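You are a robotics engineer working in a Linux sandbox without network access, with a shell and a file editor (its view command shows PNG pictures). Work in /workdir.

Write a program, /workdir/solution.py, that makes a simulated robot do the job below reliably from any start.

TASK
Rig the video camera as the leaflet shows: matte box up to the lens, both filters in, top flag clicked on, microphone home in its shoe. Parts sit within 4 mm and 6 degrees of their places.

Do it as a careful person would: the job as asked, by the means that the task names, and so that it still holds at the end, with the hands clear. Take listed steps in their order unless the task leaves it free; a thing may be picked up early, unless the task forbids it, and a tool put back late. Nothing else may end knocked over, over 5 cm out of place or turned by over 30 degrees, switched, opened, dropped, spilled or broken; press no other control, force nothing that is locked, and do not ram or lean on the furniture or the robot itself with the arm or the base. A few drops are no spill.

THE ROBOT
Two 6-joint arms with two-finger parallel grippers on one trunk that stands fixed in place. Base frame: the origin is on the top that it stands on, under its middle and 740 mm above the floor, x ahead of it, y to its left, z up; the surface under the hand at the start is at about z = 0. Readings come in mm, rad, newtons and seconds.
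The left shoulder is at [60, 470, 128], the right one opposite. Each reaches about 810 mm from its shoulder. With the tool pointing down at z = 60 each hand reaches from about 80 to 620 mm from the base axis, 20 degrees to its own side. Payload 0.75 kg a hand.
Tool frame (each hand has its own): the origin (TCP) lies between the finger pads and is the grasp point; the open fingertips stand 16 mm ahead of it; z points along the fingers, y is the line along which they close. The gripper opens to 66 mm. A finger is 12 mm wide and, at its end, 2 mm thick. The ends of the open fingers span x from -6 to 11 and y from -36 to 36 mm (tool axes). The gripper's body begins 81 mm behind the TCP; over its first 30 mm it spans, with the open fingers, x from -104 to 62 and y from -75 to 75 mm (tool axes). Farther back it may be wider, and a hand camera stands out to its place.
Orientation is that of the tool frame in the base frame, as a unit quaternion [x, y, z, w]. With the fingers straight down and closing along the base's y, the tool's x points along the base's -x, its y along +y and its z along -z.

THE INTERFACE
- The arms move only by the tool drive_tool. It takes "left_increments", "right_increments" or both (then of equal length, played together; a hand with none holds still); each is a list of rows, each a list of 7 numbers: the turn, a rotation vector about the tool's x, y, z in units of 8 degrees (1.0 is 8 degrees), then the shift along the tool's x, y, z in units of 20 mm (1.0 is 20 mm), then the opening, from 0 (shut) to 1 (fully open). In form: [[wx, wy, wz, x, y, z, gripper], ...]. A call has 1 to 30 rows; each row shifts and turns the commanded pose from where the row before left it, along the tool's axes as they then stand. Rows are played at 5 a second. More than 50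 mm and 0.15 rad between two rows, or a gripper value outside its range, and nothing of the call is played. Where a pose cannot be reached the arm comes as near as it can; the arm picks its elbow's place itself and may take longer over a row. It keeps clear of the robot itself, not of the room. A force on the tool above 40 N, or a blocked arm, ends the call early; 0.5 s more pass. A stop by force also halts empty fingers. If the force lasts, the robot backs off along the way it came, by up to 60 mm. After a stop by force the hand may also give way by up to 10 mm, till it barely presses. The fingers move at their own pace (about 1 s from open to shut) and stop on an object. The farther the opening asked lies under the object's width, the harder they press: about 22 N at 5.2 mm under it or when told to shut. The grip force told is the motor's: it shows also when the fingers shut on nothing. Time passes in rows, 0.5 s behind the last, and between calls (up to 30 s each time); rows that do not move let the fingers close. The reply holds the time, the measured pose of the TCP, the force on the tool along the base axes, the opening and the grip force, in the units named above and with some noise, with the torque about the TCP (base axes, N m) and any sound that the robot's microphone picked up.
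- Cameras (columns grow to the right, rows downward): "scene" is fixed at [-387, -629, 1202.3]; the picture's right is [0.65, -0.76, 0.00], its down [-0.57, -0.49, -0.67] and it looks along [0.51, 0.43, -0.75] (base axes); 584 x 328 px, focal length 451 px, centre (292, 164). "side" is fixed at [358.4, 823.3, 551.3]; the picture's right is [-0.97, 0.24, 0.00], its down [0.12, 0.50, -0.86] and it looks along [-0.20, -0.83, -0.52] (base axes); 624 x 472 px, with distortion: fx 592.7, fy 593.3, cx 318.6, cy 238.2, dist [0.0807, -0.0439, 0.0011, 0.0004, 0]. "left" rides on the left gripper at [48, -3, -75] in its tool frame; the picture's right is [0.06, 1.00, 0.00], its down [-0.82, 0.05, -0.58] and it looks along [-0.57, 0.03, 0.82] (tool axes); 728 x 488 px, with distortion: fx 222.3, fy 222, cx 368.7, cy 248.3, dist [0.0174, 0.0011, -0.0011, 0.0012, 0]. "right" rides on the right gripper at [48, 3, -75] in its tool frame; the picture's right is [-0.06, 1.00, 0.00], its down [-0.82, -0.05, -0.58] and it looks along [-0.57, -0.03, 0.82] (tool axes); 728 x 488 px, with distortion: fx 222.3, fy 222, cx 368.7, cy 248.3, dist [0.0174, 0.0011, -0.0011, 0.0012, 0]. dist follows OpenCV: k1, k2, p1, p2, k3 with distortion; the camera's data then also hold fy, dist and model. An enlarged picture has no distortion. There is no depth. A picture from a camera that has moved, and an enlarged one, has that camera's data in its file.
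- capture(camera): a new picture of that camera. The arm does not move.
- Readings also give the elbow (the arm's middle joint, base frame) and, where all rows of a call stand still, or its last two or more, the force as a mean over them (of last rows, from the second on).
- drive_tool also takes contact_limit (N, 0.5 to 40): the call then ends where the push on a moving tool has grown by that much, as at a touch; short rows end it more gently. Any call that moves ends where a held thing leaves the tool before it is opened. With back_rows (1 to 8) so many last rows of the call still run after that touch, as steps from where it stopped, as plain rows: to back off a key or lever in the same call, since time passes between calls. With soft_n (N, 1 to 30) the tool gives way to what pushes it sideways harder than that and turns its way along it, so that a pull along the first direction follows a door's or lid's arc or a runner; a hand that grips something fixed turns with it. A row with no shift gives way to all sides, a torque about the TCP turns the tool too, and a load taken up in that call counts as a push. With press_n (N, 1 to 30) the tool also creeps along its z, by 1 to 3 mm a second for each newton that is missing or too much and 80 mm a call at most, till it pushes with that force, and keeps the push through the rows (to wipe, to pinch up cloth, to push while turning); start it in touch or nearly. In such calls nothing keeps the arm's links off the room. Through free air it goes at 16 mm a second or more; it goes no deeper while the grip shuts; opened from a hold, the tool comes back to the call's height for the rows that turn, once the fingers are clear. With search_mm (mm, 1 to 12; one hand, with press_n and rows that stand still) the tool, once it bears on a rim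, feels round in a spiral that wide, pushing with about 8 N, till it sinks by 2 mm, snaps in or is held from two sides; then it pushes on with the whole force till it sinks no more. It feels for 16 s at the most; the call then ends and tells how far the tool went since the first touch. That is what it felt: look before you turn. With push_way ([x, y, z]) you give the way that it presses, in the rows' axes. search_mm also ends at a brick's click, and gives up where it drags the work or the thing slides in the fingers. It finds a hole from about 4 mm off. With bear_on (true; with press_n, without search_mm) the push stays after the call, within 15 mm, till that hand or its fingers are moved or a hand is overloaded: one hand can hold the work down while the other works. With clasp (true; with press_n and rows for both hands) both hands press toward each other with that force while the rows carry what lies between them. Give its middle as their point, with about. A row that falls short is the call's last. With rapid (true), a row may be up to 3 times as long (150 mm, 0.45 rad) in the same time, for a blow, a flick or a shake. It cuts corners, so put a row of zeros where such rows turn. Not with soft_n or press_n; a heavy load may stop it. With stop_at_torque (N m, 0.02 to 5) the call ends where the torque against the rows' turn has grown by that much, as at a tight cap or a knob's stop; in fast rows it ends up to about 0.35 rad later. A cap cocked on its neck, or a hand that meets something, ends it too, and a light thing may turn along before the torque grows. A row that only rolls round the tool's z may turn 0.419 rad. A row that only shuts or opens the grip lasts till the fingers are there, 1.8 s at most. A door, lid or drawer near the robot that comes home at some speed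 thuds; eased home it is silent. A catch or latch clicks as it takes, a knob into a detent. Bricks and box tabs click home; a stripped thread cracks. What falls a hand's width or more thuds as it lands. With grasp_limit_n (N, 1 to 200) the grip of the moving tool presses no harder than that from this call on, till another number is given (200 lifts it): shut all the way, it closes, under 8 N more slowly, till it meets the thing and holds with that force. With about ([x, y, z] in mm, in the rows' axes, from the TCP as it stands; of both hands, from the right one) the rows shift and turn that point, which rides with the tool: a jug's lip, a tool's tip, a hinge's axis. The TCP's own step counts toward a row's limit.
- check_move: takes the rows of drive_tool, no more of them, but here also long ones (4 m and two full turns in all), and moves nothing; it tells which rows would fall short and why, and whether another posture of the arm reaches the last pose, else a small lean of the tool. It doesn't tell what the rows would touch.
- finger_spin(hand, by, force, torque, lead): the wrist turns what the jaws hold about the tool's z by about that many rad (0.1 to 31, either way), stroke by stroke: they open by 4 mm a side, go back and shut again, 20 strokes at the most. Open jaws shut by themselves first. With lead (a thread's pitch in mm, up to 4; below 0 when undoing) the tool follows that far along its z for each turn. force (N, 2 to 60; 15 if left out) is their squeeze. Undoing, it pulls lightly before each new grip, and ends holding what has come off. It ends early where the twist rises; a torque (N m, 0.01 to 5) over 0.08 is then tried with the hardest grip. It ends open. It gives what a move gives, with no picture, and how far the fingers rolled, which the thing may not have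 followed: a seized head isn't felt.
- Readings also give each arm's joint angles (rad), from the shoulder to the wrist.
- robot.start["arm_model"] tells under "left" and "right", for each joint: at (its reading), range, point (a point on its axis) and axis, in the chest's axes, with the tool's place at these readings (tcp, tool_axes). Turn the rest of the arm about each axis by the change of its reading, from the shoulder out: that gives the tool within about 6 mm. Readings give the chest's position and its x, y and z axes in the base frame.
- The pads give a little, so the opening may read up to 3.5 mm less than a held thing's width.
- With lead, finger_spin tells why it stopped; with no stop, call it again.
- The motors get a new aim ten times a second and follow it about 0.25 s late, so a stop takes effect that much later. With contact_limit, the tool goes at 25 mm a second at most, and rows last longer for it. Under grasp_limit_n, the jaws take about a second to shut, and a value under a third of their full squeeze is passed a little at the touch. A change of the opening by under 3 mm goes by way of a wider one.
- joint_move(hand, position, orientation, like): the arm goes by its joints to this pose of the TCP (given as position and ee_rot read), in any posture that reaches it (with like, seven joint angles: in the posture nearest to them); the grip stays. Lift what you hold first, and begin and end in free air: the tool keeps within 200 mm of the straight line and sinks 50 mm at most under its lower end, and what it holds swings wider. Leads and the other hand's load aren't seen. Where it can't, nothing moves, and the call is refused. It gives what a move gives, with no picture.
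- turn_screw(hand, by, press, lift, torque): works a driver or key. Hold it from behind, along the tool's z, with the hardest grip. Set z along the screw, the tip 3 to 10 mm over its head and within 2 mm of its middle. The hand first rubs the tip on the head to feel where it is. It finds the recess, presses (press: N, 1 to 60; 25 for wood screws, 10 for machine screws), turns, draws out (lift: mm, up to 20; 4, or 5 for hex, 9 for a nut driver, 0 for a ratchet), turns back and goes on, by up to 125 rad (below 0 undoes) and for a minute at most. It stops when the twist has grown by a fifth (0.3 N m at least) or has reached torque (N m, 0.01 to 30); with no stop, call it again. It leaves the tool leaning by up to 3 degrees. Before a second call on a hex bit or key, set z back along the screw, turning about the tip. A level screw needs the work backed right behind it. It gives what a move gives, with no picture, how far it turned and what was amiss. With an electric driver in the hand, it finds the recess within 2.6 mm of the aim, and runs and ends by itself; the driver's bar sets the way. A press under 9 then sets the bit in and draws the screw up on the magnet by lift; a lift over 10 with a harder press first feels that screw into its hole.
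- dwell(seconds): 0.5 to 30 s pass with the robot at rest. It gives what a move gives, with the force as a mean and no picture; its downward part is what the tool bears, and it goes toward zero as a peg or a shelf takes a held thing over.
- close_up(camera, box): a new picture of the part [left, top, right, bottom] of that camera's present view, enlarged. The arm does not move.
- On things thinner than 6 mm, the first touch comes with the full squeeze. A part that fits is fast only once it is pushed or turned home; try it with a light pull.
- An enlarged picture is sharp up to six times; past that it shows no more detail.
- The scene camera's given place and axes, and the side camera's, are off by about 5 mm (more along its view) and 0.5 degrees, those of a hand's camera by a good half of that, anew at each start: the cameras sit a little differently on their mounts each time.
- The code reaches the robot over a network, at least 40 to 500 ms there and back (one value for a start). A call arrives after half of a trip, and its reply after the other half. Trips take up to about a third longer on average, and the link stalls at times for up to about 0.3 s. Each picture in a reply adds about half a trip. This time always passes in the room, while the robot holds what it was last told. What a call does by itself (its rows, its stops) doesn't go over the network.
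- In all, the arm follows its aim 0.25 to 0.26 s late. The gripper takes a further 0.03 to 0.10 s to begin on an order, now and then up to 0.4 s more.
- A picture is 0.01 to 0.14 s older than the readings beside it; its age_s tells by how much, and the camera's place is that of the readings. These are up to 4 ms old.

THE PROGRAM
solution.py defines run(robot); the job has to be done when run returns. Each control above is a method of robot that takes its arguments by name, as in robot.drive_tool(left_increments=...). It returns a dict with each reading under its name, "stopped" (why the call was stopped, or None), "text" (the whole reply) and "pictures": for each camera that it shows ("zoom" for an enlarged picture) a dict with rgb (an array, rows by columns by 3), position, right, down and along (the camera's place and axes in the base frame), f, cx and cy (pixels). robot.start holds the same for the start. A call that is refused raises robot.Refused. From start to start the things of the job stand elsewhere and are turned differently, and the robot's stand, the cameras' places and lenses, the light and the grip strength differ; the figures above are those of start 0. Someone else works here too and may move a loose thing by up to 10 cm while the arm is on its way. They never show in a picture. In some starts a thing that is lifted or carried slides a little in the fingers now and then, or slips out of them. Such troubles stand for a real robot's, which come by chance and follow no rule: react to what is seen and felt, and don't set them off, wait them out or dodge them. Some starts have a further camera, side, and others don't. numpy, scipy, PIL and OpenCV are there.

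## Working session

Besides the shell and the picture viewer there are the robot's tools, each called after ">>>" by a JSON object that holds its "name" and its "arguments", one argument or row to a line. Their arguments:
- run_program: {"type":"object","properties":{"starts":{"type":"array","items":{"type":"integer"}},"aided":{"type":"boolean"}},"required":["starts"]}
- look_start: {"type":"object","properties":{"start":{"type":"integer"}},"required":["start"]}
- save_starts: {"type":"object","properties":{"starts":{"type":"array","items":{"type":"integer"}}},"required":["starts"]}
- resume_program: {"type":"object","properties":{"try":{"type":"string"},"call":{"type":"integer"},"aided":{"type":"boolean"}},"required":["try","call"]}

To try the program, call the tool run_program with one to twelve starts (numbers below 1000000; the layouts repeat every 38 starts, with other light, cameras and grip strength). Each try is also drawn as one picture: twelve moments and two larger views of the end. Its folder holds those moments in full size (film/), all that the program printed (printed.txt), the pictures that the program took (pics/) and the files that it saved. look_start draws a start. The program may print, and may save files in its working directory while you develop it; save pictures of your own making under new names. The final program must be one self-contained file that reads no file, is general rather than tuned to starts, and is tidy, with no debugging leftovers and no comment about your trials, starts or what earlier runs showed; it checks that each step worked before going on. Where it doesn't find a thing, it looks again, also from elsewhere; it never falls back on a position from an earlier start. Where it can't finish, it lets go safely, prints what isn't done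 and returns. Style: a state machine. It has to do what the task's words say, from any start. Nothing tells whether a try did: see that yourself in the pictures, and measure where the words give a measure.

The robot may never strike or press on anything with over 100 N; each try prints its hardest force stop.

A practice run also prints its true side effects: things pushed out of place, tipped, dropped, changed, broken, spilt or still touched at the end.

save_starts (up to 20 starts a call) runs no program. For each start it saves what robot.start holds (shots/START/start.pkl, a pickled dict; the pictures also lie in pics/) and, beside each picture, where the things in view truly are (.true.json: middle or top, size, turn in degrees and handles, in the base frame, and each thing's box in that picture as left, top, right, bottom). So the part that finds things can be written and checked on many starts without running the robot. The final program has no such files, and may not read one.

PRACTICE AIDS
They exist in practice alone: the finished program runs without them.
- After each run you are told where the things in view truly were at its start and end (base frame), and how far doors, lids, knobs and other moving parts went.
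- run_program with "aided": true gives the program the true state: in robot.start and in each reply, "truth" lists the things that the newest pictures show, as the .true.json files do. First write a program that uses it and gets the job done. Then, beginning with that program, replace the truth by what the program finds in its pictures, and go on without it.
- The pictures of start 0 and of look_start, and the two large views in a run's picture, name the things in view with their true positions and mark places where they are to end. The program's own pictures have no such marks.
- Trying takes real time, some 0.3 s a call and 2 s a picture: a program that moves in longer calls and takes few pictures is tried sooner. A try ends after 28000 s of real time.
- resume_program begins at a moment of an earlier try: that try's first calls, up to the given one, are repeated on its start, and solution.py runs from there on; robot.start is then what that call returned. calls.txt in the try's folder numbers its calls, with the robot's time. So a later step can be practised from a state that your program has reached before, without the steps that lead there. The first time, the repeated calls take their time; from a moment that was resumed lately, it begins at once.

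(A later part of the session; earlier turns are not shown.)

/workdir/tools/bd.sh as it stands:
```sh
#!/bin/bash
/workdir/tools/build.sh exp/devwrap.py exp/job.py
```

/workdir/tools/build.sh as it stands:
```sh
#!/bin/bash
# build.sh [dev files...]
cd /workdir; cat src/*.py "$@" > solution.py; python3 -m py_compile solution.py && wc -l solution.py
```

```bash
cd /workdir; cat src/h_plan.py src/e_arm.py; cat exp/slips.py exp/job.py exp/devwrap.py
```

```text
# ---------------------------------------------------------------- planning

def separation(a, A, b, B, enough):
    """About how far apart two placed shapes are, if it is less than `enough`."""
    T = inv(B) @ A
    if -b.depth(apply(T, [a.middle]))[0] - a.reach > enough or -a.depth(apply(inv(T), [b.middle]))[0] - b.reach > enough:
        return enough
    return min(enough, -b.depth(apply(T, a.skin)).max(), -a.depth(apply(inv(T), b.skin)).max())


class Room:
    """The space that one arm can move in: with what it carries, or empty and opened to a given gap."""

    AMPLE = 28.0

    def __init__(self, world, hand, gap=None, padding=0, alone=False, reserved=()):
        self.world, self.hand, self.arm = world, hand, world.arms[hand]
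        self.carried = [(hand_shape(round(gap or self.arm.gap), padding), np.eye(4))] + ([] if gap else self.load(hand))
        self.fixed = [(TRUNK, np.eye(4), 12.0)]
        self.fixed += [(SHAPES[name], world.where(name), 8.0 if name == 'leaflet' else 0.0) for name in world.things()
                       if world.root(name) not in world.arms]
        other = OTHER[hand]
        for q in [] if alone else [world.arms[other].q, *reserved]:
            T = world.hand_frames(other, q)[0]
            self.fixed += [(shape, B, 15.0) for shape, B in world.limbs(other, q) + [(world.shape(other), T)]]
            self.fixed += [(shape, T @ B, 0.0) for shape, B in self.load(other)]

    def load(self, hand):
        return [(SHAPES[name], self.world.where(name, hand)) for name in SHAPES if self.world.root(name) == hand]

    def clearance(self, q):
        T = self.world.hand_frames(self.hand, q)[0]
        pedestal, upper, fore = self.world.limbs(self.hand, q)
        carried = [(shape, T @ B) for shape, B in self.carried]
        least = self.AMPLE
        for shape, A in carried:
            P = apply(A, shape.points)
            least = min(least, P[:, 2].min(), (self.world.bench[1] - P[:, :2]).min())
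            for own in (pedestal, upper):
                least = separation(shape, A, *own, least + 6) - 6
        for shape, A in carried + [upper, fore]:
            for other, B, margin in self.fixed:
                least = separation(shape, A, other, B, least + margin) - margin
        return least

    def raised(self, q, up, back):
        """The posture with the wrist higher and drawn in, and the tool as it was if the wrist allows."""
        T, _, points = self.arm.frames(q)
        wrist = points[3] - self.arm.shoulder
        out = norm(wrist[:2])
        moved = np.r_[wrist[:2] * max(out - back, min(out, 230)) / out, min(wrist[2] + up, 470)]
        moved[:2] *= min(1, np.sqrt(580 ** 2 - moved[2] ** 2) / norm(moved[:2]))
        return np.clip(self.arm.inverse(shift(*(moved - wrist)) @ T), self.arm.low, self.arm.high)

    def route(self, goal, thorough=True):
        """Stations of a free way from where the arm is to the goal, or None."""
        a = self.arm.q
        nodes = np.array([a, goal] + [self.raised(a + s * (goal - a), up, back)
                                      for s in (0, 0.5, 1) for up in (40, 110, 220) for back in (0, 110, 300)])
        stations = self.link(nodes, self.AMPLE - 3)
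        if stations is None and thorough:
            more = np.repeat(nodes[:2], 20, 0) + np.random.default_rng(0).normal(0, 0.25, (40, 6))
            more = [q for q in np.clip(more, self.arm.low, self.arm.high) if self.clearance(q) > 14]
            stations = self.link(np.array([*nodes, *more]), 12)
        return stations

    def link(self, nodes, berth):
        """The shortest way from the first node to the second, by any of the others, that keeps that berth."""
        ends = np.array([self.clearance(q) for q in nodes[:2]])

        def free(i, j):
            for q in self.arm.between(nodes[i], nodes[j], 22, 0.15):
                needed = (ends - 3 + 0.1 * norm((q - nodes[:2]) * Arm.LEVER)).min()
                if self.clearance(q) < min(needed, berth):
                    return False
            return True

        cost, checked = cdist(nodes * Arm.LEVER, nodes * Arm.LEVER) + 60, set()
        for _ in range(4 * len(nodes)):
            before = dijkstra(cost, indices=1, return_predecessors=True)[1]
            path = [0]
            while before[path[-1]] >= 0:
                path.append(before[path[-1]])
            if len(path) == 1:
                break
            for leg in zip(path, path[1:]):
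                if leg not in checked and not free(*leg):
                    cost[leg] = cost[leg[::-1]] = 0
                    break
                checked.add(leg)
            else:
                return nodes[path[1:]]
        return None

    def viewpoints(self, spot, distances):
        """Postures in which the hand's camera has the spot in its free view, each with the camera's pose."""
        mount = self.world.where(eye_of(self.hand), self.hand)
        for distance, height, bearing, dip in itertools.product(distances, (15, 30, 50, 75), range(0, 360, 15), (3, 20, 52)):
            R = rot(bearing * DEG * Z) @ rot((90 + height + dip) * DEG * Y)
            ray = rot(bearing * DEG * Z) @ rot(height * DEG * Y) @ X
            T = pose(R, spot - distance * ray - R @ mount[:3, 3])
            q = self.world.joints_for(self.hand, T)
            if self.arm.leeway(q) > 0.03 and abs(q[3]) < 2:
                yield q, T @ mount


# -------------------------------------------------------------------- arms

OTHER = {'left': 'right', 'right': 'left'}
NO_PUSH = np.zeros((2, 3))


class Setback(Exception):
    """A step did not work."""


class Arm:
    """Kinematics and joint-space motion of one arm; both arms count their angles the same way round."""

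    GIVE = np.array([6.0, 3.4, 3.2, 15.0, 5.0, 20.0]) * 1e-3        # rad per N m
    FRICTION = np.array([4.2, 2.0, 6.5, 2.0, 2.5, 3.5]) * 1e-3      # rad
    LEVER = np.array([450, 500, 350, 200, 200, 50])
    FULL_GAP = 66.0

    def __init__(self, robot, name):
        self.robot, self.name = robot, name
        model, used = robot.start['arm_model'][name], [0, 1, 3, 4, 5, 6]
        shoulder, elbow, wrist = np.array(model['point'])[[1, 3, 5]]
        self.shoulder = shoulder + np.round(robot.start['chest position'])
        self.upper, self.fore, self.tool = norm(elbow - shoulder), norm(wrist - elbow), norm(model['tcp'] - wrist)
        self.crook = model['at'][3] - np.arccos(unit(elbow - shoulder) @ unit(wrist - elbow))
        self.low, self.high = np.array(model['range'])[used].T + [[0.1], [-0.1]]
        self.low[2], self.low[4] = self.crook + 0.3, 0.2
        self.clicked, self.verdicts = False, {}
        self.take(robot.start)
        self.aim, self.opening, self.aim_known = self.reading, self.gap, False
        self.learnt = np.zeros((6, 2))
        self.learnt_doubt = np.tile(np.diag([2e-3, 1.2e-3]) ** 2, (6, 1, 1))

    def frames(self, q):
        """The tool's pose, and each joint's axis with a point on it."""
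        waist = rot(q[0] * Z)
        elbow = self.shoulder + self.upper * waist @ rot((q[1] + self.crook) * Y) @ Z
        fore = waist @ rot((q[1] + q[2]) * Y) @ rot(q[3] * Z)
        wrist = elbow + self.fore * fore[:, 2]
        R = fore @ rot(q[4] * Y) @ rot(q[5] * Z)
        axes = np.array([Z, waist[:, 1], waist[:, 1], fore[:, 2], fore[:, 1], R[:, 2]])
        points = np.array([self.shoulder, self.shoulder, elbow, wrist, wrist, wrist])
        return pose(R, wrist + self.tool * R[:, 2]), axes, points

    def forward(self, q):
        return self.frames(q)[0]

    def inverse(self, T):
        w = T[:3, 3] - self.tool * T[:3, 2] - self.shoulder
        bend = np.arccos(np.clip((w @ w - self.upper ** 2 - self.fore ** 2) / (2 * self.upper * self.fore), -1, 1))
        lean = np.arctan2(np.hypot(w[0], w[1]), w[2])
        lean -= np.arctan2(self.fore * np.sin(bend), self.upper + self.fore * np.cos(bend))
        waist = np.arctan2(w[1], w[0])
        R = (rot(waist * Z) @ rot((lean + bend) * Y)).T @ T[:3, :3]
        return np.array([waist, lean - self.crook, bend + self.crook, np.arctan2(R[1, 2], R[0, 2]),
                         np.arccos(np.clip(R[2, 2], -1, 1)), np.arctan2(R[2, 1], -R[2, 0])])

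    def leeway(self, q):
        """How far the joints stay from the ends of their useful range."""
        return min((q - self.low).min(), (self.high - q).min())

    def take(self, reply):
        self.note(pose(Rotation.from_quat(reply[self.name + '_ee_rot']).as_matrix(), reply[self.name + '_position']))
        self.gap = reply[self.name + '_finger_gap']
        self.clicked |= any(sound in reply['text'].lower() for sound in ('click', 'snap'))

    def note(self, reading):
        self.reading, self.q = reading, self.inverse(reading)

    def row(self, A, B):
        """The row that takes the tool from one pose to another."""
        step = offset(inv(A) @ B)
        return np.r_[step[3:] / (8 * DEG), step[:3] / 20, np.clip(self.opening / self.FULL_GAP, 0, 1)].tolist()

    def allows(self, q, opening):
        """Whether the robot lets the arm take this posture with the fingers so far open, its own body being near."""
        key = *q.round(3), opening
        if key not in self.verdicts:
            if abs(self.gap - opening) > 2:
                self.grip(opening)
            poses = [self.aim] + [self.forward(step) for step in np.linspace(self.q, self.aim_for(q), 12)]
            rows = [self.row(A, B) for A, B in zip(poses, poses[1:])]
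            reply = self.robot.check_move(**{self.name + '_increments': rows})
            self.verdicts[key] = f' {len(rows)} (' not in reply['text']
        return self.verdicts[key]

    def play(self, aims):
        """Sends a row for each set of joint angles; tells why the robot stopped early, if it did."""
        rows = []
        for q in aims:
            T = self.forward(q)
            step, self.aim = offset(inv(self.aim) @ T), T
            n = int(max(norm(step[:3]) / 48, norm(step[3:]) / 0.145)) + 1
            rows += [self.row(nudge(step * k / n), nudge(step * (k + 1) / n)) for k in range(n)]
        known, self.aim_known = self.aim_known, False
        for first in range(0, len(rows), 30):
            reply = self.robot.drive_tool(**{self.name + '_increments': rows[first:first + 30]})
            self.take(reply)
            if reply['stopped'] or 'as far as the arm can' in reply['text']:
                self.aim = self.forward(self.aim_for(self.q))
                return reply['stopped'] or 'out of reach'
        self.aim_known = known
        return None

    def anchor(self):
        """Rows count from the commanded pose, which only a move to a given pose makes known. Needs free air."""
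        T = self.forward(self.aim_for(self.q))
        try:
            self.take(self.robot.joint_move(hand=self.name, position=T[:3, 3].tolist(),
                                            orientation=Rotation.from_matrix(T[:3, :3]).as_quat().tolist()))
        except self.robot.Refused:
            return
        self.aim, self.aim_known = T, True

    def aim_for(self, q, way=0.0, push=NO_PUSH):
        """The command that brings the joints to q against weight and friction, and pushes: a force, a tool point."""
        T, axes, points = self.frames(q)
        torque = np.cross(axes, apply(T, push[1]) - points) @ push[0] / 1000
        for last, at, weight in ((2, points[1:3].mean(0), 7.8), (3, points[2:4].mean(0), 7.4), (6, apply(T, (-15, 0, -120)), 6.9)):
            torque[:last] += np.cross(axes, at - points)[:last, 2] * weight / 1000
        friction = self.FRICTION + self.learnt[:, 1]
        friction[1] += 1.3e-3 * abs(torque[1])
        return q + self.GIVE * torque + self.learnt[:, 0] + way * friction

    def grip(self, opening):
        self.opening = opening
        self.play([self.aim_for(self.q)] * 5)

    def between(self, a, b, mm, angle):
        """Joint angles from a to b, in steps of the tool no longer than given."""
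        poses = [self.forward(a + s * (b - a)) for s in np.linspace(0, 1, 7)]
        steps = np.array([offset(inv(A) @ B) for A, B in zip(poses, poses[1:])])
        n = int(np.ceil(6 * max(norm(steps[:, :3]).max() / mm, norm(steps[:, 3:]).max() / angle) + 1e-9))
        return [a + (b - a) * k / n for k in range(1, n + 1)]

    def travel(self, stations, pace=30.0):
        """Goes through the stations, starting and stopping gently."""
        if not self.aim_known:
            self.anchor()
        aims, a = [], self.q
        for b in stations:
            n = len(self.between(a, b, pace, pace * 0.0045)) + 2
            speed = np.minimum(np.minimum(np.arange(1, n + 1), np.arange(n, 0, -1)), 3)
            aims += [self.aim_for(a + s * (b - a)) for s in np.cumsum(speed) / speed.sum()]
            a = b
        stopped = self.play(aims + aims[-1:])
        if stopped:
            raise Setback(f'the {self.name} arm was stopped on its way ({stopped})')

    def creep(self, stations, pace=3.0, free=True, push=NO_PUSH):
        """Moves finely: each joint is aimed ahead by what its friction takes, and relaxed at the end.

        In free air the result also refines what is known of each joint's sag and friction.
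        """
        aims, a, way = [], self.q, np.zeros(6)
        for b in stations:
            turned = np.where(abs(b - a) * self.LEVER > 0.05, np.sign(b - a), way)
            steps = ([a] if (turned != way)[:3].any() else []) + self.between(a, b, pace, pace * 0.008)
            aims += [self.aim_for(q, turned, push) for q in steps]
            a, way = b, turned
        stopped = self.play(aims + aims[-1:] * 2 + [self.aim_for(a, 0.0, push)])
        for j in np.flatnonzero(way) if free and not stopped else ():
            row, doubt = np.array([1, way[j]]), self.learnt_doubt[j]
            doubt += np.diag([5e-4, 2.5e-4]) ** 2
            gain = doubt @ row / (row @ doubt @ row + 2e-3 ** 2)
            doubt -= np.outer(gain, row @ doubt)
            learnt = self.learnt[j] + gain * np.clip(a[j] - self.q[j], -8e-3, 8e-3)
            self.learnt[j] = np.clip(learnt, (-8e-3, -1.5e-3), (8e-3, 4e-3))
        return stopped


_carry=Job.carry
def _carry2(s):
    w=s.work
    if SLIP.get(s.name,0)>0:
        SLIP[s.name]-=1
        rnd=np.random.default_rng(int(abs(s.robot.start['pictures']['scene']['position'][0]*100))+sum(SLIP.values())+SEED)
        q=s.world.joints_for(w.hand,shift(z=36*(s.name=='mic'))@w.goal(-36));st=Room(s.world,w.hand).route(q)
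        qs=[w.arm.q]
        for b in st: qs+=w.arm.between(qs[-1],b,10,.05)
        qs=qs[:2+int(len(qs)*rnd.uniform()**2)]
        w.arm.play([w.arm.aim_for(q) for q in qs])
        w.arm.grip(min(66,w.grip.width+9));w.arm.grip(0);say('SIMSLIP',s.name,w.arm.gap);s.setbacks=0;s.attempts[s.name]=0
        if not w.held(): raise Setback('SIM %s [%d] %s'%(s.name,len(Dev.calls),desc(s.name,s.world.where(s.name))))
    return _carry(s)
_carry2.__name__='carry';Job.carry=_carry2
SEED=0
SLIP=dict(red=2,blue=2,flag=1,mic=1)
def err(F):
    n=shift(*F.part.lead);return 'd%.1f '%F.depth()+six(inv(F.hands.home(F.name)@n)@F.world.where(F.name)@n)+(' box '+six(F.hands.miss('box')) if F.host=='box' else '')
_ins=Fitting.inspect
def _ins2(F):
    _ins(F);say(' err',err(F),'grip',six(inv(F.grip.pose)@F.world.where(F.hand,F.name)) if F.world.parent[F.name]==F.hand else '','b%d lag%.1f'%(F.balks,norm(F.lag*Arm.LEVER)))
Fitting.inspect=_ins2
def _state(n):
    f=getattr(Job,n)
    def g(s):
        if n!='insert': snap()
        say('STATE',n,s.name,*((s.work.hand,'gap',s.work.arm.gap,six(inv(s.work.grip.pose)@s.world.where(s.work.hand,s.work.name))) if s.holding() and n!='insert' else ()))
        try: r=f(s)
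        except (Setback,s.robot.Refused) as e: say('SETBACK',e);raise
        if n=='release': Dev.out.append('%s b%d %.1f'%(s.name,s.work.balks,s.hands.miss('box')[0]))
        if n=='check_box': Dev.out[-1]+='>%.1f'%s.hands.miss('box')[0];say(' box',six(s.hands.miss('box')))
        if n=='relocate': Dev.out.append('RELOC')
        if n=='plan':
            T=s.world.where(s.name);t='[%d] %s %s %s%.0f lean%.0f >%s'%(len(Dev.calls),desc(s.name,T),judge(s.name,T),s.work.hand[0],s.work.grip.width,np.arccos(-(T@s.work.grip.pose)[2,2])/DEG,'fit' if s.layover is None else desc(s.name,s.layover));say('PLAN',t)
            if s.name in s.finder.fallen or s.layover is not None: print(' ',t)
        if n=='report': print(*Dev.out,sep='; ')
        return r
    g.__name__=n;setattr(Job,n,g)
Dev.out=[]
_names=list(Job.__dict__)
for _n in _names[_names.index('survey'):]:
    if not _n.startswith('_'): _state(_n)
run=wrap(run)

# ======== dev
import pickle, time
np.set_printoptions(suppress=True, precision=2, linewidth=200)
TRUE={'video camera':'rig','matte box':'box','red filter':'red','blue filter':'blue','top flag':'flag','orange microphone':'mic','filter stand':'stand','leaflet':'leaflet'}
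def truepose(t): return pose(rot(Z*t['yaw']*DEG),[t['centre'][0],t['centre'][1],t['foot_top_z'][0]])
class Dev:
    calls=[];fits=[];lines=[];t=0;truth={}
def say(*a):
    Dev.lines.append(f'[{len(Dev.calls)} {Dev.t:.0f}s] '+' '.join(f'{x:.2f}' if isinstance(x,float) else str(x) for x in a))
def six(d):
    if np.ndim(d)==2: d=offset(d)
    return '('+' '.join(f'{x:.1f}' for x in d[:3])+' | '+' '.join(f'{x/DEG:.1f}' for x in d[3:])+')'
def _strip(r):
    return {**r,'pictures':{k:{a:b for a,b in v.items() if a!='rgb'} for k,v in r['pictures'].items()}}
class Tap:
    def __init__(s,robot): s.r=robot;s.start=robot.start;s.Refused=robot.Refused;Dev.truth.update({TRUE.get(t["name"]):t for t in robot.start.get("truth") or []})
    def __getattr__(s,n):
        def f(**k):
            r=getattr(s.r,n)(**k);Dev.calls.append((n,k,_strip(r)));Dev.t=r.get('t',Dev.t)
            for t in r.get('truth') or []: Dev.truth[TRUE.get(t['name'])]=t
            extra=[l for l in r['text'].split('\n') if not l.startswith(('t:','left_','right_','chest','left joints','right joints'))]
            if n=='drive_tool' and (r['stopped'] or extra): say('REPLY',r['stopped'],extra)
            return r
        return f
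def _key(w,sh):
    for k,v in {**SHAPES,'LIMB':LIMB,'PEDESTAL':PEDESTAL,'TRUNK':TRUNK,**{round(a.gap):w.shape(h) for h,a in w.arms.items()}}.items():
        if v is sh: return k
_trim=Hands.trim
def _trim2(self,hand,goal,frame,tol):
    a=six(inv(goal@frame)@self.world.where(hand)@frame);n=len(Dev.calls);_trim(self,hand,goal,frame,tol)
    say(' trim',a,len(Dev.calls)-n,six(inv(goal@frame)@self.world.where(hand)@frame))
Hands.trim=_trim2
_fit=World.fit
def _fit2(self,picture,eye,name,*a,**k):
    f=_fit(self,picture,eye,name,*a,**k)
    if f.count>=12 and 'within' not in k:
        s=Sight(picture,f.shape,f.T,f.blockers)
        Dev.fits.append(dict(call=getattr(picture,'call',len(Dev.calls)),eye=eye,name=name,T=f.T,guess=f.guess,q=f.quality,n=f.count,uv=np.float16(s.uv),gaps={h:a.gap for h,a in self.arms.items()},blockers=[(_key(self,b[0]),b[1],b[2]) for b in f.blockers]))
        m=shift(*f.shape.middle)
        say('  fit',eye[:-4],name,f'q{f.quality:.2f} n{f.count} s{f.surprise:.0f}',six(inv(f.guess@m)@f.T@m),'WIDE' if a or k else '')
    return f
World.fit=_fit2
_pinit=Picture.__init__
def _pinit2(self,data): _pinit(self,data);self.call=len(Dev.calls)
Picture.__init__=_pinit2
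_winit=World.__init__
def _winit2(self,arms): _winit(self,arms);Dev.world=self
World.__init__=_winit2
Dev.snaps={}
def snap():
    w=Dev.world;Dev.snaps[len(Dev.calls)]=pickle.dumps(({k:v for k,v in w.__dict__.items() if k!='arms'},{h:{k:v for k,v in a.__dict__.items() if k!='robot'} for h,a in w.arms.items()}))
def wrap(main):
    def run(robot):
        import traceback
        t=time.process_time()
        try: main(Tap(robot))
        except Exception: say(traceback.format_exc());print(traceback.format_exc()[-600:])
        snap();pickle.dump(Dev.snaps,open('snaps.pkl','wb'))
        say('cpu',time.process_time()-t)
        open('log.txt','w').write('\n'.join(Dev.lines)+'\n');pickle.dump((_strip(robot.start),Dev.calls,Dev.fits),open('log.pkl','wb'))
    return run
def judge(name,T):
    if name not in Dev.truth: return '?'
    t=Dev.truth[name];m=SHAPES[name].middle
    return '%.0f/%.0f/%.0f'%(norm(t['centre']-apply(T,m)),np.arccos(np.clip(T[2,2],-1,1))/DEG-t.get('tilt',0),(np.arctan2(T[1,0],T[0,0])/DEG-t['yaw']+180)%360-180)
def desc(name,T):
    u=T[2,:3];k=abs(u).argmax();m=apply(T,SHAPES[name].middle)
    return '%s%s%.0f(%.0f,%.0f,%.0f)'%('+-'[int(u[k]<0)],'XYZ'[k],np.arccos(min(abs(u[k]),1))/DEG,*m)
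```

```bash
cd /workdir; tools/bd.sh; cp -r src /tmp/src_027; grep -c SIMSLIP solution.py
```

```text
2291 solution.py
0
```

>>> {"name": "run_program", "arguments": {
  "starts": [100,107,109,92,94,86,78,79,88,96,97,104]
}}

```text
start 100: the program ran to its end; ended at 614 s after 384 calls; force stops 0; side effects: none; picture: runs/027_start100/film.png
truly, at the start (base frame, mm): matte box middle [371.0, -160.0, 75.0], turned 62.0 degrees; red filter middle [515.0, 289.0, 61.0], turned -105.0 degrees; blue filter middle [527.0, 336.0, 61.0], turned -105.0 degrees; orange microphone middle [473.0, 166.0, 22.0], turned 35.0 degrees; top flag middle [135.0, -320.0, 8.0], turned -179.0 degrees; video camera middle [318.0, 70.0, 88.0], turned -90.0 degrees; filter stand middle [521.0, 312.0, 15.0], turned -105.0 degrees
truly, at the end (base frame, mm): matte box middle [318.0, -18.0, 97.0], turned -90.0 degrees; red filter middle [318.0, 2.0, 136.0], turned -90.0 degrees; blue filter middle [319.0, -10.0, 136.0], turned -90.0 degrees; orange microphone middle [318.0, 133.0, 190.0], turned -90.0 degrees; top flag middle [318.0, -61.0, 172.0], turned -90.0 degrees; video camera middle [318.0, 70.0, 88.0], turned -90.0 degrees; filter stand middle [524.0, 312.0, 15.0], turned -106.0 degrees
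The video camera is rigged.
box b1 0.1>0.1; red b0 0.8>1.6; blue b0 -0.4>0.5; flag b0 0.3>0.5; mic b1 0.5>1.0

start 107: the program ran to its end; ended at 646 s after 307 calls; force stops 0; side effects: none; picture: runs/027_start107/film.png
truly, at the start (base frame, mm): matte box middle [320.0, -158.0, 75.0], turned 173.0 degrees; red filter middle [494.0, 243.0, 61.0], turned -81.0 degrees; blue filter middle [486.0, 291.0, 61.0], turned -81.0 degrees; orange microphone middle [246.0, 381.0, 22.0], turned -89.0 degrees; top flag middle [122.0, -325.0, 8.0], turned -155.0 degrees; video camera middle [318.0, 70.0, 88.0], turned -90.0 degrees; filter stand middle [490.0, 267.0, 15.0], turned -81.0 degrees
truly, at the end (base frame, mm): matte box middle [318.0, -17.0, 97.0], turned -90.0 degrees; red filter middle [317.0, 3.0, 136.0], turned -90.0 degrees; blue filter middle [317.0, -10.0, 136.0], turned -90.0 degrees; orange microphone middle [246.0, 381.0, 22.0], turned -89.0 degrees; top flag middle [123.0, -324.0, 8.0], turned -154.0 degrees; video camera middle [318.0, 70.0, 88.0], turned -90.0 degrees; filter stand middle [488.0, 268.0, 15.0], turned -81.0 degrees
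lift: stopped in row 17 (right hand): the held thing left the tool; the commanded pose is now the measured one
  [57] +Z0(314,-154,75) ? r56 lean0 >fit
set_down: there is no way to grip the top flag and set it down better
set_down: there is no way to grip the top flag and set it down better
set_down: there is no way to grip the top flag and set it down better
set_down: there is no way to grip the top flag and set it down better
set_down: there is no way to grip the top flag and set it down better
set_down: there is no way to grip the top flag and set it down better
set_down: there is no way to grip the top flag and set it down better
set_down: there is no way to grip the top flag and set it down better
set_down: there is no way to grip the top flag and set it down better
set_down: there is no way to grip the top flag and set it down better
set_down: there is no way to grip the top flag and set it down better
set_down: there is no way to grip the top flag and set it down better
set_down: there is no way to grip the top flag and set it down better
set_down: there is no way to grip the top flag and set it down better
set_down: there is no way to grip the top flag and set it down better
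Not in place: top flag, microphone
box b0 0.7>0.8; red b0 0.1>0.7; blue b0 -0.5>0.4

start 109: the program ran to its end; ended at 846 s after 405 calls; force stops 0; side effects: none; picture: runs/027_start109/film.png
truly, at the start (base frame, mm): matte box middle [145.0, -162.0, 75.0], turned -142.0 degrees; red filter middle [500.0, 295.0, 61.0], turned -105.0 degrees; blue filter middle [512.0, 342.0, 61.0], turned -105.0 degrees; orange microphone middle [305.0, 261.0, 22.0], turned -157.0 degrees; top flag middle [136.0, -325.0, 8.0], turned 112.0 degrees; video camera middle [318.0, 70.0, 88.0], turned -90.0 degrees; leaflet middle [523.0, 2.0, 133.0], turned -89.0 degrees; filter stand middle [506.0, 318.0, 15.0], turned -105.0 degrees
truly, at the end (base frame, mm): matte box middle [318.0, -18.0, 97.0], turned -90.0 degrees; red filter middle [318.0, 2.0, 136.0], turned -90.0 degrees; blue filter middle [318.0, -12.0, 136.0], turned -90.0 degrees; orange microphone middle [318.0, 133.0, 190.0], turned -90.0 degrees; top flag middle [318.0, -61.0, 173.0], turned -90.0 degrees; video camera middle [318.0, 70.0, 88.0], turned -90.0 degrees; filter stand middle [505.0, 319.0, 15.0], turned -106.0 degrees
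  [230] +Z0(130,-328,8) ? r18 lean6 >+Z0(240,-200,8)
set_down: stopped in row 14 (right hand): the held thing left the tool; the commanded pose is now the measured one
  [260] +Z0(234,-207,7) ? r42 lean16 >fit
The video camera is rigged.
box b0 -0.0>-0.5; red b0 0.1>0.3; blue b0 0.6>1.0; flag b0 -1.9>1.2; mic b0 1.2>1.4; flag b0 -0.8>1.2

start 92: the program ran to its end; ended at 642 s after 374 calls; force stops 0; side effects: none; picture: runs/027_start92/film.png
truly, at the start (base frame, mm): matte box middle [64.0, -135.0, 75.0], turned 157.0 degrees; red filter middle [268.0, 301.0, 61.0], turned -67.0 degrees; blue filter middle [249.0, 346.0, 61.0], turned -67.0 degrees; orange microphone middle [133.0, 335.0, 22.0], turned -80.0 degrees; top flag middle [164.0, -140.0, 8.0], turned -1.0 degrees; filter stand middle [258.0, 324.0, 15.0], turned -67.0 degrees; video camera middle [118.0, 70.0, 88.0], turned -90.0 degrees; leaflet middle [371.0, -9.0, 133.0], turned -90.0 degrees
truly, at the end (base frame, mm): matte box middle [118.0, -17.0, 97.0], turned -90.0 degrees; red filter middle [119.0, 3.0, 136.0], turned -90.0 degrees; blue filter middle [119.0, -10.0, 136.0], turned -90.0 degrees; orange microphone middle [118.0, 133.0, 190.0], turned -90.0 degrees; top flag middle [118.0, -61.0, 172.0], turned -90.0 degrees; filter stand middle [258.0, 324.0, 15.0], turned -67.0 degrees; video camera middle [118.0, 70.0, 88.0], turned -90.0 degrees
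The video camera is rigged.
box b0 0.1>0.1; red b0 0.1>0.4; blue b0 0.1>0.4; flag b2 0.4>0.0; mic b0 0.0>0.5

start 94: the program ran to its end; ended at 623 s after 354 calls; force stops 0; side effects: none; picture: runs/027_start94/film.png
truly, at the start (base frame, mm): matte box middle [7.0, -261.0, 75.0], turned 32.0 degrees; red filter middle [251.0, 112.0, 61.0], turned -127.0 degrees; blue filter middle [280.0, 150.0, 61.0], turned -127.0 degrees; orange microphone middle [132.0, 251.0, 22.0], turned -120.0 degrees; top flag middle [165.0, -271.0, 8.0], turned -80.0 degrees; leaflet middle [381.0, -209.0, 133.0], turned -89.0 degrees; video camera middle [118.0, -30.0, 88.0], turned -90.0 degrees; filter stand middle [265.0, 131.0, 15.0], turned -127.0 degrees
truly, at the end (base frame, mm): matte box middle [118.0, -117.0, 97.0], turned -90.0 degrees; red filter middle [118.0, -98.0, 136.0], turned -90.0 degrees; blue filter middle [117.0, -110.0, 136.0], turned -90.0 degrees; orange microphone middle [118.0, 33.0, 190.0], turned -90.0 degrees; top flag middle [118.0, -161.0, 172.0], turned -90.0 degrees; leaflet middle [381.0, -209.0, 133.0], turned -89.0 degrees; filter stand middle [265.0, 132.0, 15.0], turned -128.0 degrees
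The video camera is rigged.
box b0 1.0>0.6; red b0 -0.9>1.3; blue b0 -0.8>0.3; flag b0 0.3>0.2; mic b0 0.2>1.3

start 86: the program ran to its end; ended at 692 s after 373 calls; force stops 0; side effects: none; picture: runs/027_start86/film.png
truly, at the start (base frame, mm): matte box middle [227.0, -352.0, 75.0], turned 13.0 degrees; red filter middle [397.0, 148.0, 61.0], turned -54.0 degrees; blue filter middle [369.0, 187.0, 61.0], turned -54.0 degrees; orange microphone middle [270.0, 287.0, 22.0], turned -177.0 degrees; top flag middle [19.0, -290.0, 8.0], turned -147.0 degrees; video camera middle [268.0, -80.0, 88.0], turned -90.0 degrees; filter stand middle [383.0, 167.0, 15.0], turned -54.0 degrees; leaflet middle [530.0, -322.0, 133.0], turned -87.0 degrees
truly, at the end (base frame, mm): matte box middle [268.0, -168.0, 97.0], turned -89.0 degrees; red filter middle [268.0, -148.0, 136.0], turned -89.0 degrees; blue filter middle [268.0, -161.0, 136.0], turned -90.0 degrees; orange microphone middle [268.0, -16.0, 190.0], turned -90.0 degrees; top flag middle [268.0, -211.0, 172.0], turned -90.0 degrees; leaflet middle [530.0, -322.0, 133.0], turned -87.0 degrees; filter stand middle [384.0, 169.0, 15.0], turned -54.0 degrees; video camera middle [268.0, -80.0, 88.0], turned -90.0 degrees
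The video camera is rigged.
RELOC; box b0 0.8>0.5; RELOC; RELOC; red b0 -0.0>0.6; blue b0 -0.0>0.8; flag b0 0.5>-0.3; RELOC; mic b0 -0.3>1.0

start 78: the program ran to its end; ended at 2834 s after 1155 calls; force stops 0; side effects: none; picture: runs/027_start78/film.png
truly, at the start (base frame, mm): matte box middle [232.0, -311.0, 75.0], turned 30.0 degrees; red filter middle [272.0, 165.0, 61.0], turned -92.0 degrees; blue filter middle [274.0, 212.0, 61.0], turned -92.0 degrees; orange microphone middle [50.0, 246.0, 22.0], turned 4.0 degrees; top flag middle [286.0, -511.0, 8.0], turned 142.0 degrees; video camera middle [218.0, -80.0, 88.0], turned -90.0 degrees; leaflet middle [481.0, -229.0, 133.0], turned -89.0 degrees; filter stand middle [273.0, 189.0, 15.0], turned -92.0 degrees
truly, at the end (base frame, mm): matte box middle [218.0, -167.0, 97.0], turned -90.0 degrees; red filter middle [218.0, -148.0, 136.0], turned -90.0 degrees; blue filter middle [218.0, -161.0, 136.0], turned -90.0 degrees; orange microphone middle [218.0, -17.0, 190.0], turned -90.0 degrees; top flag middle [218.0, -211.0, 172.0], turned -90.0 degrees; leaflet middle [481.0, -229.0, 133.0], turned -89.0 degrees; filter stand middle [272.0, 184.0, 15.0], turned -92.0 degrees; video camera middle [218.0, -80.0, 88.0], turned -90.0 degrees
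lift: stopped in row 20 (right hand): the held thing left the tool; the commanded pose is now the measured one
  [45] +Z0(237,-294,75) ? r56 lean0 >fit
carry: the right arm was stopped on its way (stopped in row 6 (right hand): the held thing left the tool; the commanded pose is now the measured one)
choose: the red filter or the video camera was not found
choose: the red filter or the video camera was not found
choose: the red filter or the video camera was not found
choose: the red filter or the video camera was not found
  [796] -X12(183,61,14) ? l26 lean28 >+Z0(440,280,53)
  [826] +Z1(441,284,47) ? l26 lean44 >fit
The video camera is rigged.
box b0 0.6>0.4; RELOC; RELOC; red b0 1.4>2.2; box b0 0.6>0.7; blue b0 0.4>0.2; RELOC; flag b0 0.0>0.3; mic b0 0.3>0.6

start 79: the program ran to its end; ended at 816 s after 402 calls; force stops 0; side effects: none; picture: runs/027_start79/film.png
truly, at the start (base frame, mm): matte box middle [43.0, -241.0, 75.0], turned 163.0 degrees; red filter middle [343.0, 112.0, 61.0], turned -110.0 degrees; blue filter middle [359.0, 157.0, 61.0], turned -110.0 degrees; orange microphone middle [226.0, 289.0, 22.0], turned -54.0 degrees; top flag middle [161.0, -286.0, 8.0], turned 8.0 degrees; video camera middle [268.0, -80.0, 88.0], turned -90.0 degrees; leaflet middle [492.0, -269.0, 133.0], turned -80.0 degrees; filter stand middle [351.0, 134.0, 15.0], turned -110.0 degrees
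truly, at the end (base frame, mm): matte box middle [268.0, -168.0, 97.0], turned -91.0 degrees; red filter middle [268.0, -161.0, 136.0], turned 89.0 degrees; blue filter middle [268.0, -148.0, 136.0], turned 89.0 degrees; orange microphone middle [268.0, -17.0, 190.0], turned -90.0 degrees; top flag middle [268.0, -212.0, 172.0], turned -90.0 degrees; leaflet middle [512.0, -263.0, 133.0], turned -78.0 degrees; filter stand middle [351.0, 134.0, 15.0], turned -110.0 degrees; video camera middle [268.0, -80.0, 88.0], turned -90.0 degrees
  [173] +Z0(344,109,61) ? l8 lean0 >+Z0(160,160,53)
  [194] +Z0(162,159,54) ? r26 lean40 >fit
  [268] +Z0(99,-345,8) ? r18 lean6 >+Z0(80,-160,8)
  [286] +Z1(281,-398,9) ? r42 lean1 >fit
The video camera is rigged.
box b0 0.3>0.7; red b0 -0.3>0.6; blue b0 -0.6>-1.1; RELOC; flag b0 -0.5>0.6; mic b0 0.6>1.3

start 88: the program ran to its end; ended at 615 s after 351 calls; force stops 0; side effects: none; picture: runs/027_start88/film.png
truly, at the start (base frame, mm): matte box middle [66.0, -213.0, 75.0], turned 151.0 degrees; red filter middle [280.0, 183.0, 61.0], turned -75.0 degrees; blue filter middle [267.0, 229.0, 61.0], turned -75.0 degrees; orange microphone middle [123.0, 119.0, 22.0], turned 128.0 degrees; top flag middle [237.0, -319.0, 8.0], turned 100.0 degrees; video camera middle [268.0, -80.0, 88.0], turned -90.0 degrees; filter stand middle [274.0, 206.0, 15.0], turned -75.0 degrees; leaflet middle [536.0, -272.0, 133.0], turned -91.0 degrees
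truly, at the end (base frame, mm): matte box middle [268.0, -167.0, 97.0], turned -90.0 degrees; red filter middle [268.0, -148.0, 136.0], turned -90.0 degrees; blue filter middle [268.0, -161.0, 136.0], turned -90.0 degrees; orange microphone middle [268.0, -17.0, 190.0], turned -90.0 degrees; top flag middle [268.0, -211.0, 172.0], turned -90.0 degrees; filter stand middle [273.0, 206.0, 15.0], turned -74.0 degrees; leaflet middle [536.0, -272.0, 133.0], turned -91.0 degrees; video camera middle [268.0, -80.0, 88.0], turned -90.0 degrees
The video camera is rigged.
box b0 0.0>1.0; red b0 0.9>1.0; blue b1 0.5>1.4; flag b0 -1.0>0.2; mic b0 0.2>0.4

start 96: the program ran to its end; ended at 629 s after 360 calls; force stops 1, the hardest at 40 N; side effects: none; picture: runs/027_start96/film.png
truly, at the start (base frame, mm): matte box middle [246.0, -329.0, 75.0], turned 95.0 degrees; red filter middle [306.0, 177.0, 61.0], turned -112.0 degrees; blue filter middle [324.0, 221.0, 61.0], turned -112.0 degrees; orange microphone middle [446.0, -6.0, 22.0], turned -69.0 degrees; top flag middle [311.0, -517.0, 8.0], turned 64.0 degrees; leaflet middle [503.0, -342.0, 133.0], turned -86.0 degrees; video camera middle [268.0, -80.0, 88.0], turned -90.0 degrees; filter stand middle [315.0, 199.0, 15.0], turned -112.0 degrees
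truly, at the end (base frame, mm): matte box middle [268.0, -167.0, 97.0], turned -90.0 degrees; red filter middle [268.0, -148.0, 136.0], turned -90.0 degrees; blue filter middle [268.0, -161.0, 136.0], turned -90.0 degrees; orange microphone middle [268.0, -17.0, 190.0], turned -90.0 degrees; top flag middle [268.0, -211.0, 172.0], turned -90.0 degrees; leaflet middle [503.0, -342.0, 133.0], turned -86.0 degrees; filter stand middle [315.0, 199.0, 15.0], turned -112.0 degrees; video camera middle [268.0, -80.0, 88.0], turned -90.0 degrees
approach: the hand does not get to the top flag
The video camera is rigged.
box b0 0.5>0.3; red b0 0.3>0.2; blue b0 0.2>0.2; flag b0 0.3>0.7; mic b0 0.7>0.3

start 97: the program ran to its end; ended at 1014 s after 515 calls; force stops 0; side effects: none; picture: runs/027_start97/film.png
truly, at the start (base frame, mm): matte box middle [397.0, 55.0, 75.0], turned 165.0 degrees; red filter middle [435.0, 179.0, 61.0], turned -79.0 degrees; blue filter middle [426.0, 226.0, 61.0], turned -79.0 degrees; orange microphone middle [291.0, 408.0, 22.0], turned -176.0 degrees; top flag middle [199.0, -368.0, 8.0], turned 130.0 degrees; video camera middle [268.0, 20.0, 88.0], turned -90.0 degrees; filter stand middle [430.0, 203.0, 15.0], turned -79.0 degrees
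truly, at the end (base frame, mm): matte box middle [268.0, -67.0, 97.0], turned -90.0 degrees; red filter middle [269.0, -48.0, 136.0], turned -90.0 degrees; blue filter middle [268.0, -61.0, 136.0], turned -90.0 degrees; orange microphone middle [268.0, 83.0, 190.0], turned -90.0 degrees; top flag middle [268.0, -111.0, 172.0], turned -90.0 degrees; filter stand middle [429.0, 203.0, 15.0], turned -79.0 degrees; video camera middle [268.0, 20.0, 88.0], turned -90.0 degrees
  [290] +Z0(203,-369,8) ? r18 lean0 >+Z0(280,-240,8)
  [310] +Z0(280,-240,8) ? r42 lean0 >fit
  [375] +Z0(268,-296,8) ? r42 lean0 >fit
The video camera is rigged.
box b0 0.3>0.4; red b0 1.0>1.4; blue b0 1.2>1.9; RELOC; flag b0 0.3>0.3; mic b1 0.4>0.6

start 104: the program ran to its end; ended at 672 s after 395 calls; force stops 0; side effects: none; picture: runs/027_start104/film.png
truly, at the start (base frame, mm): matte box middle [269.0, -226.0, 75.0], turned 172.0 degrees; red filter middle [365.0, 165.0, 61.0], turned -108.0 degrees; blue filter middle [380.0, 211.0, 61.0], turned -108.0 degrees; orange microphone middle [229.0, 371.0, 22.0], turned 147.0 degrees; top flag middle [218.0, -432.0, 8.0], turned -151.0 degrees; video camera middle [318.0, -30.0, 88.0], turned -90.0 degrees; filter stand middle [372.0, 188.0, 15.0], turned -108.0 degrees; leaflet middle [511.0, -189.0, 133.0], turned -93.0 degrees
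truly, at the end (base frame, mm): matte box middle [318.0, -117.0, 97.0], turned -90.0 degrees; red filter middle [318.0, -97.0, 136.0], turned -90.0 degrees; blue filter middle [318.0, -110.0, 136.0], turned -90.0 degrees; orange microphone middle [318.0, 33.0, 190.0], turned -90.0 degrees; top flag middle [318.0, -161.0, 172.0], turned -90.0 degrees; filter stand middle [372.0, 188.0, 15.0], turned -108.0 degrees; leaflet middle [511.0, -189.0, 133.0], turned -93.0 degrees
The video camera is rigged.
box b0 5.2>11.8; box b0 4.2>0.2; red b0 0.4>0.1; blue b0 -0.3>0.5; flag b0 0.3>0.2; mic b1 0.2>0.5
```

```bash
cd /workdir; cat src/g_search.py src/g_vision.py; tools/lg.sh 027_start79 0 30; ls runs/027_start79/pics | head -60
```

```text
# ------------------------------------------------------------------ search

class Search:
    """Where a thing that rests on the table may be, going by the colours and edges in one picture."""

    TABLE = np.array([(-40, 680), (-640, 560)])
    CELL = 80

    def __init__(self, world, picture, eye, name, table=None):
        self.picture, self.eye, self.camera = picture, eye, world.where(eye)
        self.name, self.shape = name, SHAPES[name]
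        self.blockers = seen_from(self.camera, world.blockers(name, world.parent[eye]))
        coarse = picture.rgb[::4, ::4]
        rays = picture.rays(np.indices(coarse.shape[:2]).reshape(2, -1).T[:, ::-1] * 4 + 1.5)
        ground = rays * np.minimum(self.camera[2, 3] / np.maximum(-rays @ self.camera[2, :3], 1e-6), 4000)[:, None]
        hit = np.min([shape.hit(inv(B)[:3, 3], apply(inv(B), ground), grow + 3) for shape, B, grow in self.blockers], 0)
        bare = (hit > 1) & (abs(apply(self.camera, ground) - [280, 0, 0]) < [300, 520, 1]).all(1)
        self.table = np.median(coarse.reshape(-1, 3)[bare | ~bare.any()], 0) + 1 if table is None else table
        depth = np.where(hit > 1, np.inf, hit * ground[:, 2] + 5).reshape(coarse.shape[:2])
        self.known = cv2.resize(depth, picture.rgb.shape[1::-1], interpolation=cv2.INTER_NEAREST)
        self.known[[0, -1]] = self.known[:, [0, -1]] = 0
        self.stains = self.paint_maps()

    def paint_maps(self):
        """For each paint, how much each pixel looks like it, with the table's colour taken out."""
        rgb = cv2.GaussianBlur(self.picture.rgb, (0, 0), 0.8) / self.table
        light = rgb.mean(2)
        r, g, b = np.moveaxis(rgb, 2, 0) / (light + 0.1)
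        plain = np.maximum((b - r - 0.05) / 0.12, (0.42 - light) / 0.15)
        maps = {'plain': np.minimum(plain, (0.8 - abs(r - b)) / 0.3), 'paper': np.minimum(b - r - 0.04, light - 0.3) / 0.1,
                'red': np.minimum(r - g - 0.3, 0.5 * (r - g) + b - g) / 0.25, 'blue': (b - r - 0.45) / 0.25,
                'orange': np.minimum(r - g - 0.25, g - b - 0.2) / 0.2}
        maps['plain'][np.isfinite(self.known) & (maps['plain'] > 0.3)] = np.nan
        return {paint: np.clip(value, 0, 1) for paint, value in maps.items()}

    def pixels(self, P):
        """The pixels of points in the camera's frame, as places and as indices, and which are out of sight."""
        uv = self.picture.project(P)
        u, v = (np.clip(uv[..., k] + 0.5, 0, self.known.shape[1 - k] - 1).astype(int) for k in (0, 1))
        return uv, (v, u), self.known[v, u] < abs(P[..., 2])

    def stain(self, T, shifts=np.zeros((1, 3)), unseen=0.35, weight=1.0):
        """How well the colours agree with the thing at T in the camera's frame, for each shift of it."""
        shares = []
        for paint, P in self.shape.flesh.items():
            _, index, hidden = self.pixels(apply(T, P) + shifts[:, None])
            value = self.stains[paint][index]
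            hidden |= np.isnan(value)
            shares.append(np.average(np.where(hidden, unseen, value), 1, np.where(hidden, weight, 1)))
        return np.mean(shares, 0)

    def tint(self, T):
        """How well the colours agree with as much of the thing as shows."""
        return self.stain(T, unseen=0.6, weight=0.05)[0]

    def varied(self, poses, most):
        """The first few of the poses that differ."""
        marks = np.array([apply(T, corners(*zip(self.shape.low, self.shape.high))).ravel() for T in poses])
        return [poses[k] for k in distinct(marks, 1.2 * self.shape.reach, most)]

    def sweep(self, starts, gate=0.45):
        """The likeliest poses first, of those that come from turning and shifting these within a cell of the table."""
        back, found = inv(self.camera), []
        for start in starts:
            middle = apply(start, self.shape.middle)
            depth = apply(back, middle)[2]
            scale = self.picture.f[0] / max(depth, 80)
            slack = min((1.5, 3, 6, 12), key=lambda s: abs(np.log(s / scale / (2 + 0.045 * self.shape.reach))))
            n = int(np.ceil(self.CELL * scale / slack / 1.2))
            shifts = corners(*[((np.arange(n) + 0.5) / n - 0.5) * self.CELL] * 2, [0]) @ back[:3, :3].T
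            poses = [back @ shift(*middle) @ turn(yaw * DEG * Z) @ shift(*-middle) @ start for yaw in range(0, 360, 15)]
            if depth < 40 or max(self.stain(T, shifts[::3]).max() for T in poses[::5]) < gate - 0.03:
                continue
            for T in poses:
                stain = self.stain(T, shifts)
                if stain.max() > gate:
                    near, stain = shifts[stain > gate], stain[stain > gate]
                    score = self.support(T, near, near[stain.argmax()], slack) + 0.5 * stain
                    found.append((score.max(), self.camera @ shift(*near[score.argmax()]) @ T))
        return [T for _, T in sorted(found, key=lambda entry: -entry[0])]

    def support(self, T, shifts, typical, slack):
        """How well the edges agree with the thing at T in the camera's frame, for each shift of it."""
        sight = Sight(self.picture, self.shape, shift(*typical) @ T, most=120, spacing=1)
        if len(sight) < 12:
            return 0.0
        uv, _, hidden = self.pixels(apply(T, sight.points) + shifts[:, None])
        edges = np.where(hidden, 0.15, self.picture.closeness(uv, sight.normal, slack))
        return edges @ sight.weight / sight.weight.sum() * np.sqrt(sight.share)

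    def centred(self, rest, point):
        return shift(*(point - apply(rest, self.shape.middle)[:len(point)])) @ rest

    def all_over(self, rests, area=TABLE):
        """Starts for a sweep of the area."""
        cells = corners(*[np.arange(low + self.CELL / 2, high, self.CELL) for low, high in area])
        return [self.centred(rest, cell) for rest in rests for cell in cells]

    def in_line(self, rests, point):
        """Starts for a sweep round the line of sight through the point."""
        eye, heights = self.camera[:3, 3], [apply(rest, self.shape.middle)[2] for rest in rests]
        return [self.centred(rest, eye + (point - eye) * (eye[2] - z) / max(eye[2] - point[2], 1)) for rest, z in zip(rests, heights)]


# ------------------------------------------------------------------ vision

def camera_pose(data):
    u, _, v = np.linalg.svd(np.c_[data['right'], data['down'], data['along']])
    return pose(u @ v, data['position'])


def eye_of(camera):
    return camera + ' eye'


class Vision:
    """Takes pictures and feeds what they show to the estimate."""

    def __init__(self, robot, world):
        self.robot, self.world = robot, world
        self.lens, self.mount = {}, {}
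        for camera, data in robot.start['pictures'].items():
            self.lens[camera] = Picture(data)
            if camera in world.arms:
                self.mount[camera] = inv(world.arms[camera].reading) @ camera_pose(data)
                world.put(eye_of(camera), self.mount[camera], spread6((1.6, 1.6, 2.9), 0.3), camera)
                self.match(self.lens[camera], camera, camera)
            else:
                world.put(eye_of(camera), camera_pose(data), spread6((4, 4, 8), 0.45))
        self.fixed = [camera for camera in self.lens if camera not in self.mount]

    def shoot(self, camera, points=None):
        """A new picture, enlarged to the given points of the base frame; None if they are out of view."""
        lens = self.lens[camera]
        if points is None:
            data = self.robot.capture(camera=camera)['pictures'][camera]
        else:
            C = apply(inv(self.world.where(eye_of(camera))), points)
            full = np.array([lens.width, lens.height])
            uv = np.clip(lens.project(C[C[:, 2] > 10]), 0, full)
            if not len(uv) or np.ptp(uv, axis=0).min() < 3:
                return None
            size = full * np.clip((np.ptp(uv, axis=0) + 14) / full, 1 / 6, 0.99).max()
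            low = np.clip((uv.min(0) + uv.max(0) - size) / 2, 0.5, full - size - 0.5)
            data = self.robot.close_up(camera=camera, box=np.r_[low, low + size].round(1).tolist())['pictures']['zoom']
        if camera in self.mount:
            self.world.arms[camera].note(camera_pose(data) @ inv(self.mount[camera]))
        self.world.follow_arms()
        return Picture(data)

    def match(self, picture, camera, name):
        """Corrects a thing's pose by the picture, if it shows the thing about where it should be."""
        world, eye = self.world, eye_of(camera)
        fit = world.fit(picture, eye, name)
        if fit.count > 80 and (fit.quality < 0.65 or fit.surprise > 20) and name in SHAPES:
            wider = world.fit(picture, eye, name, extra=spread6(5, 5))
            telling = wider.share > 0.3 and wider.count > max(80, 0.7 * fit.count)
            if telling and wider.quality > max(0.62, fit.quality + 0.08 * (fit.surprise < 20) - 0.01):
                world.unsettle(name)
                fit = wider
        if fit.fair():
            world.absorb(fit, eye, name)
        return fit.fair()

    def decide(self, name, parent, poses, spread, about, pictures):
        """Puts a thing at that one of several rough poses on `parent` which the pictures bear out best, if any.

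        The poses are uncertain by `spread` in the frame `about`, which is given in the parent's.
        """
        world, best = self.world, (-np.inf, None)
        for T in poses:
            before, fits = world.state(), []
            world.put(name, T, np.zeros(6), parent)
            world.loosen(name, spread, inv(T) @ about)
            for camera in filter(pictures.get, pictures):
                fits.append(world.fit(pictures[camera], eye_of(camera), name))
                if fits[-1].fair():
                    world.absorb(fits[-1], eye_of(camera), name)
            score = sum((fit.quality - 0.4) * fit.count ** 0.3 for fit in fits)
            if score > best[0] and any(fit.quality > 0.66 and fit.count > 50 and fit.surprise < 15 for fit in fits):
                best = score, world.state()
            world.restore(before)
        if best[1]:
            world.restore(best[1])
        return bool(best[1])

    def look(self, camera, names, points=None):
        """Looks at the things, or at these points of them; tells which were seen."""
        if points is None:
            points = np.vstack([apply(self.world.where(name), SHAPES[name].points) for name in names])
        picture = self.shoot(camera, points)
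        return [name for name in names if picture and self.match(picture, camera, name)]


[0 0s]   fit right right q0.92 n158 s2 (-0.5 2.7 1.0 | -0.1 0.0 0.1) 
[0 0s]   fit left left q0.99 n153 s4 (-5.5 0.8 3.3 | -0.2 0.2 0.4) 
[0 0s] STATE survey None
000_left.json
000_left.png
000_right.json
000_right.png
000_scene.json
000_scene.png
000_side.json
000_side.png
006_scene.json
006_scene.png
007_zoom.json
007_zoom.png
008_scene.json
008_scene.png
009_zoom.json
009_zoom.png
010_zoom.json
010_zoom.png
011_side.json
011_side.png
012_zoom.json
012_zoom.png
014_scene.json
014_scene.png
015_zoom.json
015_zoom.png
016_scene.json
016_scene.png
017_scene.json
017_scene.png
018_zoom.json
018_zoom.png
019_zoom.json
019_zoom.png
020_scene.json
020_scene.png
021_zoom.json
021_zoom.png
022_scene.json
022_scene.png
023_zoom.json
023_zoom.png
024_zoom.json
024_zoom.png
025_side.json
025_side.png
026_zoom.json
026_zoom.png
027_side.json
027_side.png
028_side.json
028_side.png
030_zoom.json
030_zoom.png
031_side.json
031_side.png
032_zoom.json
032_zoom.png
033_zoom.json
033_zoom.png
```

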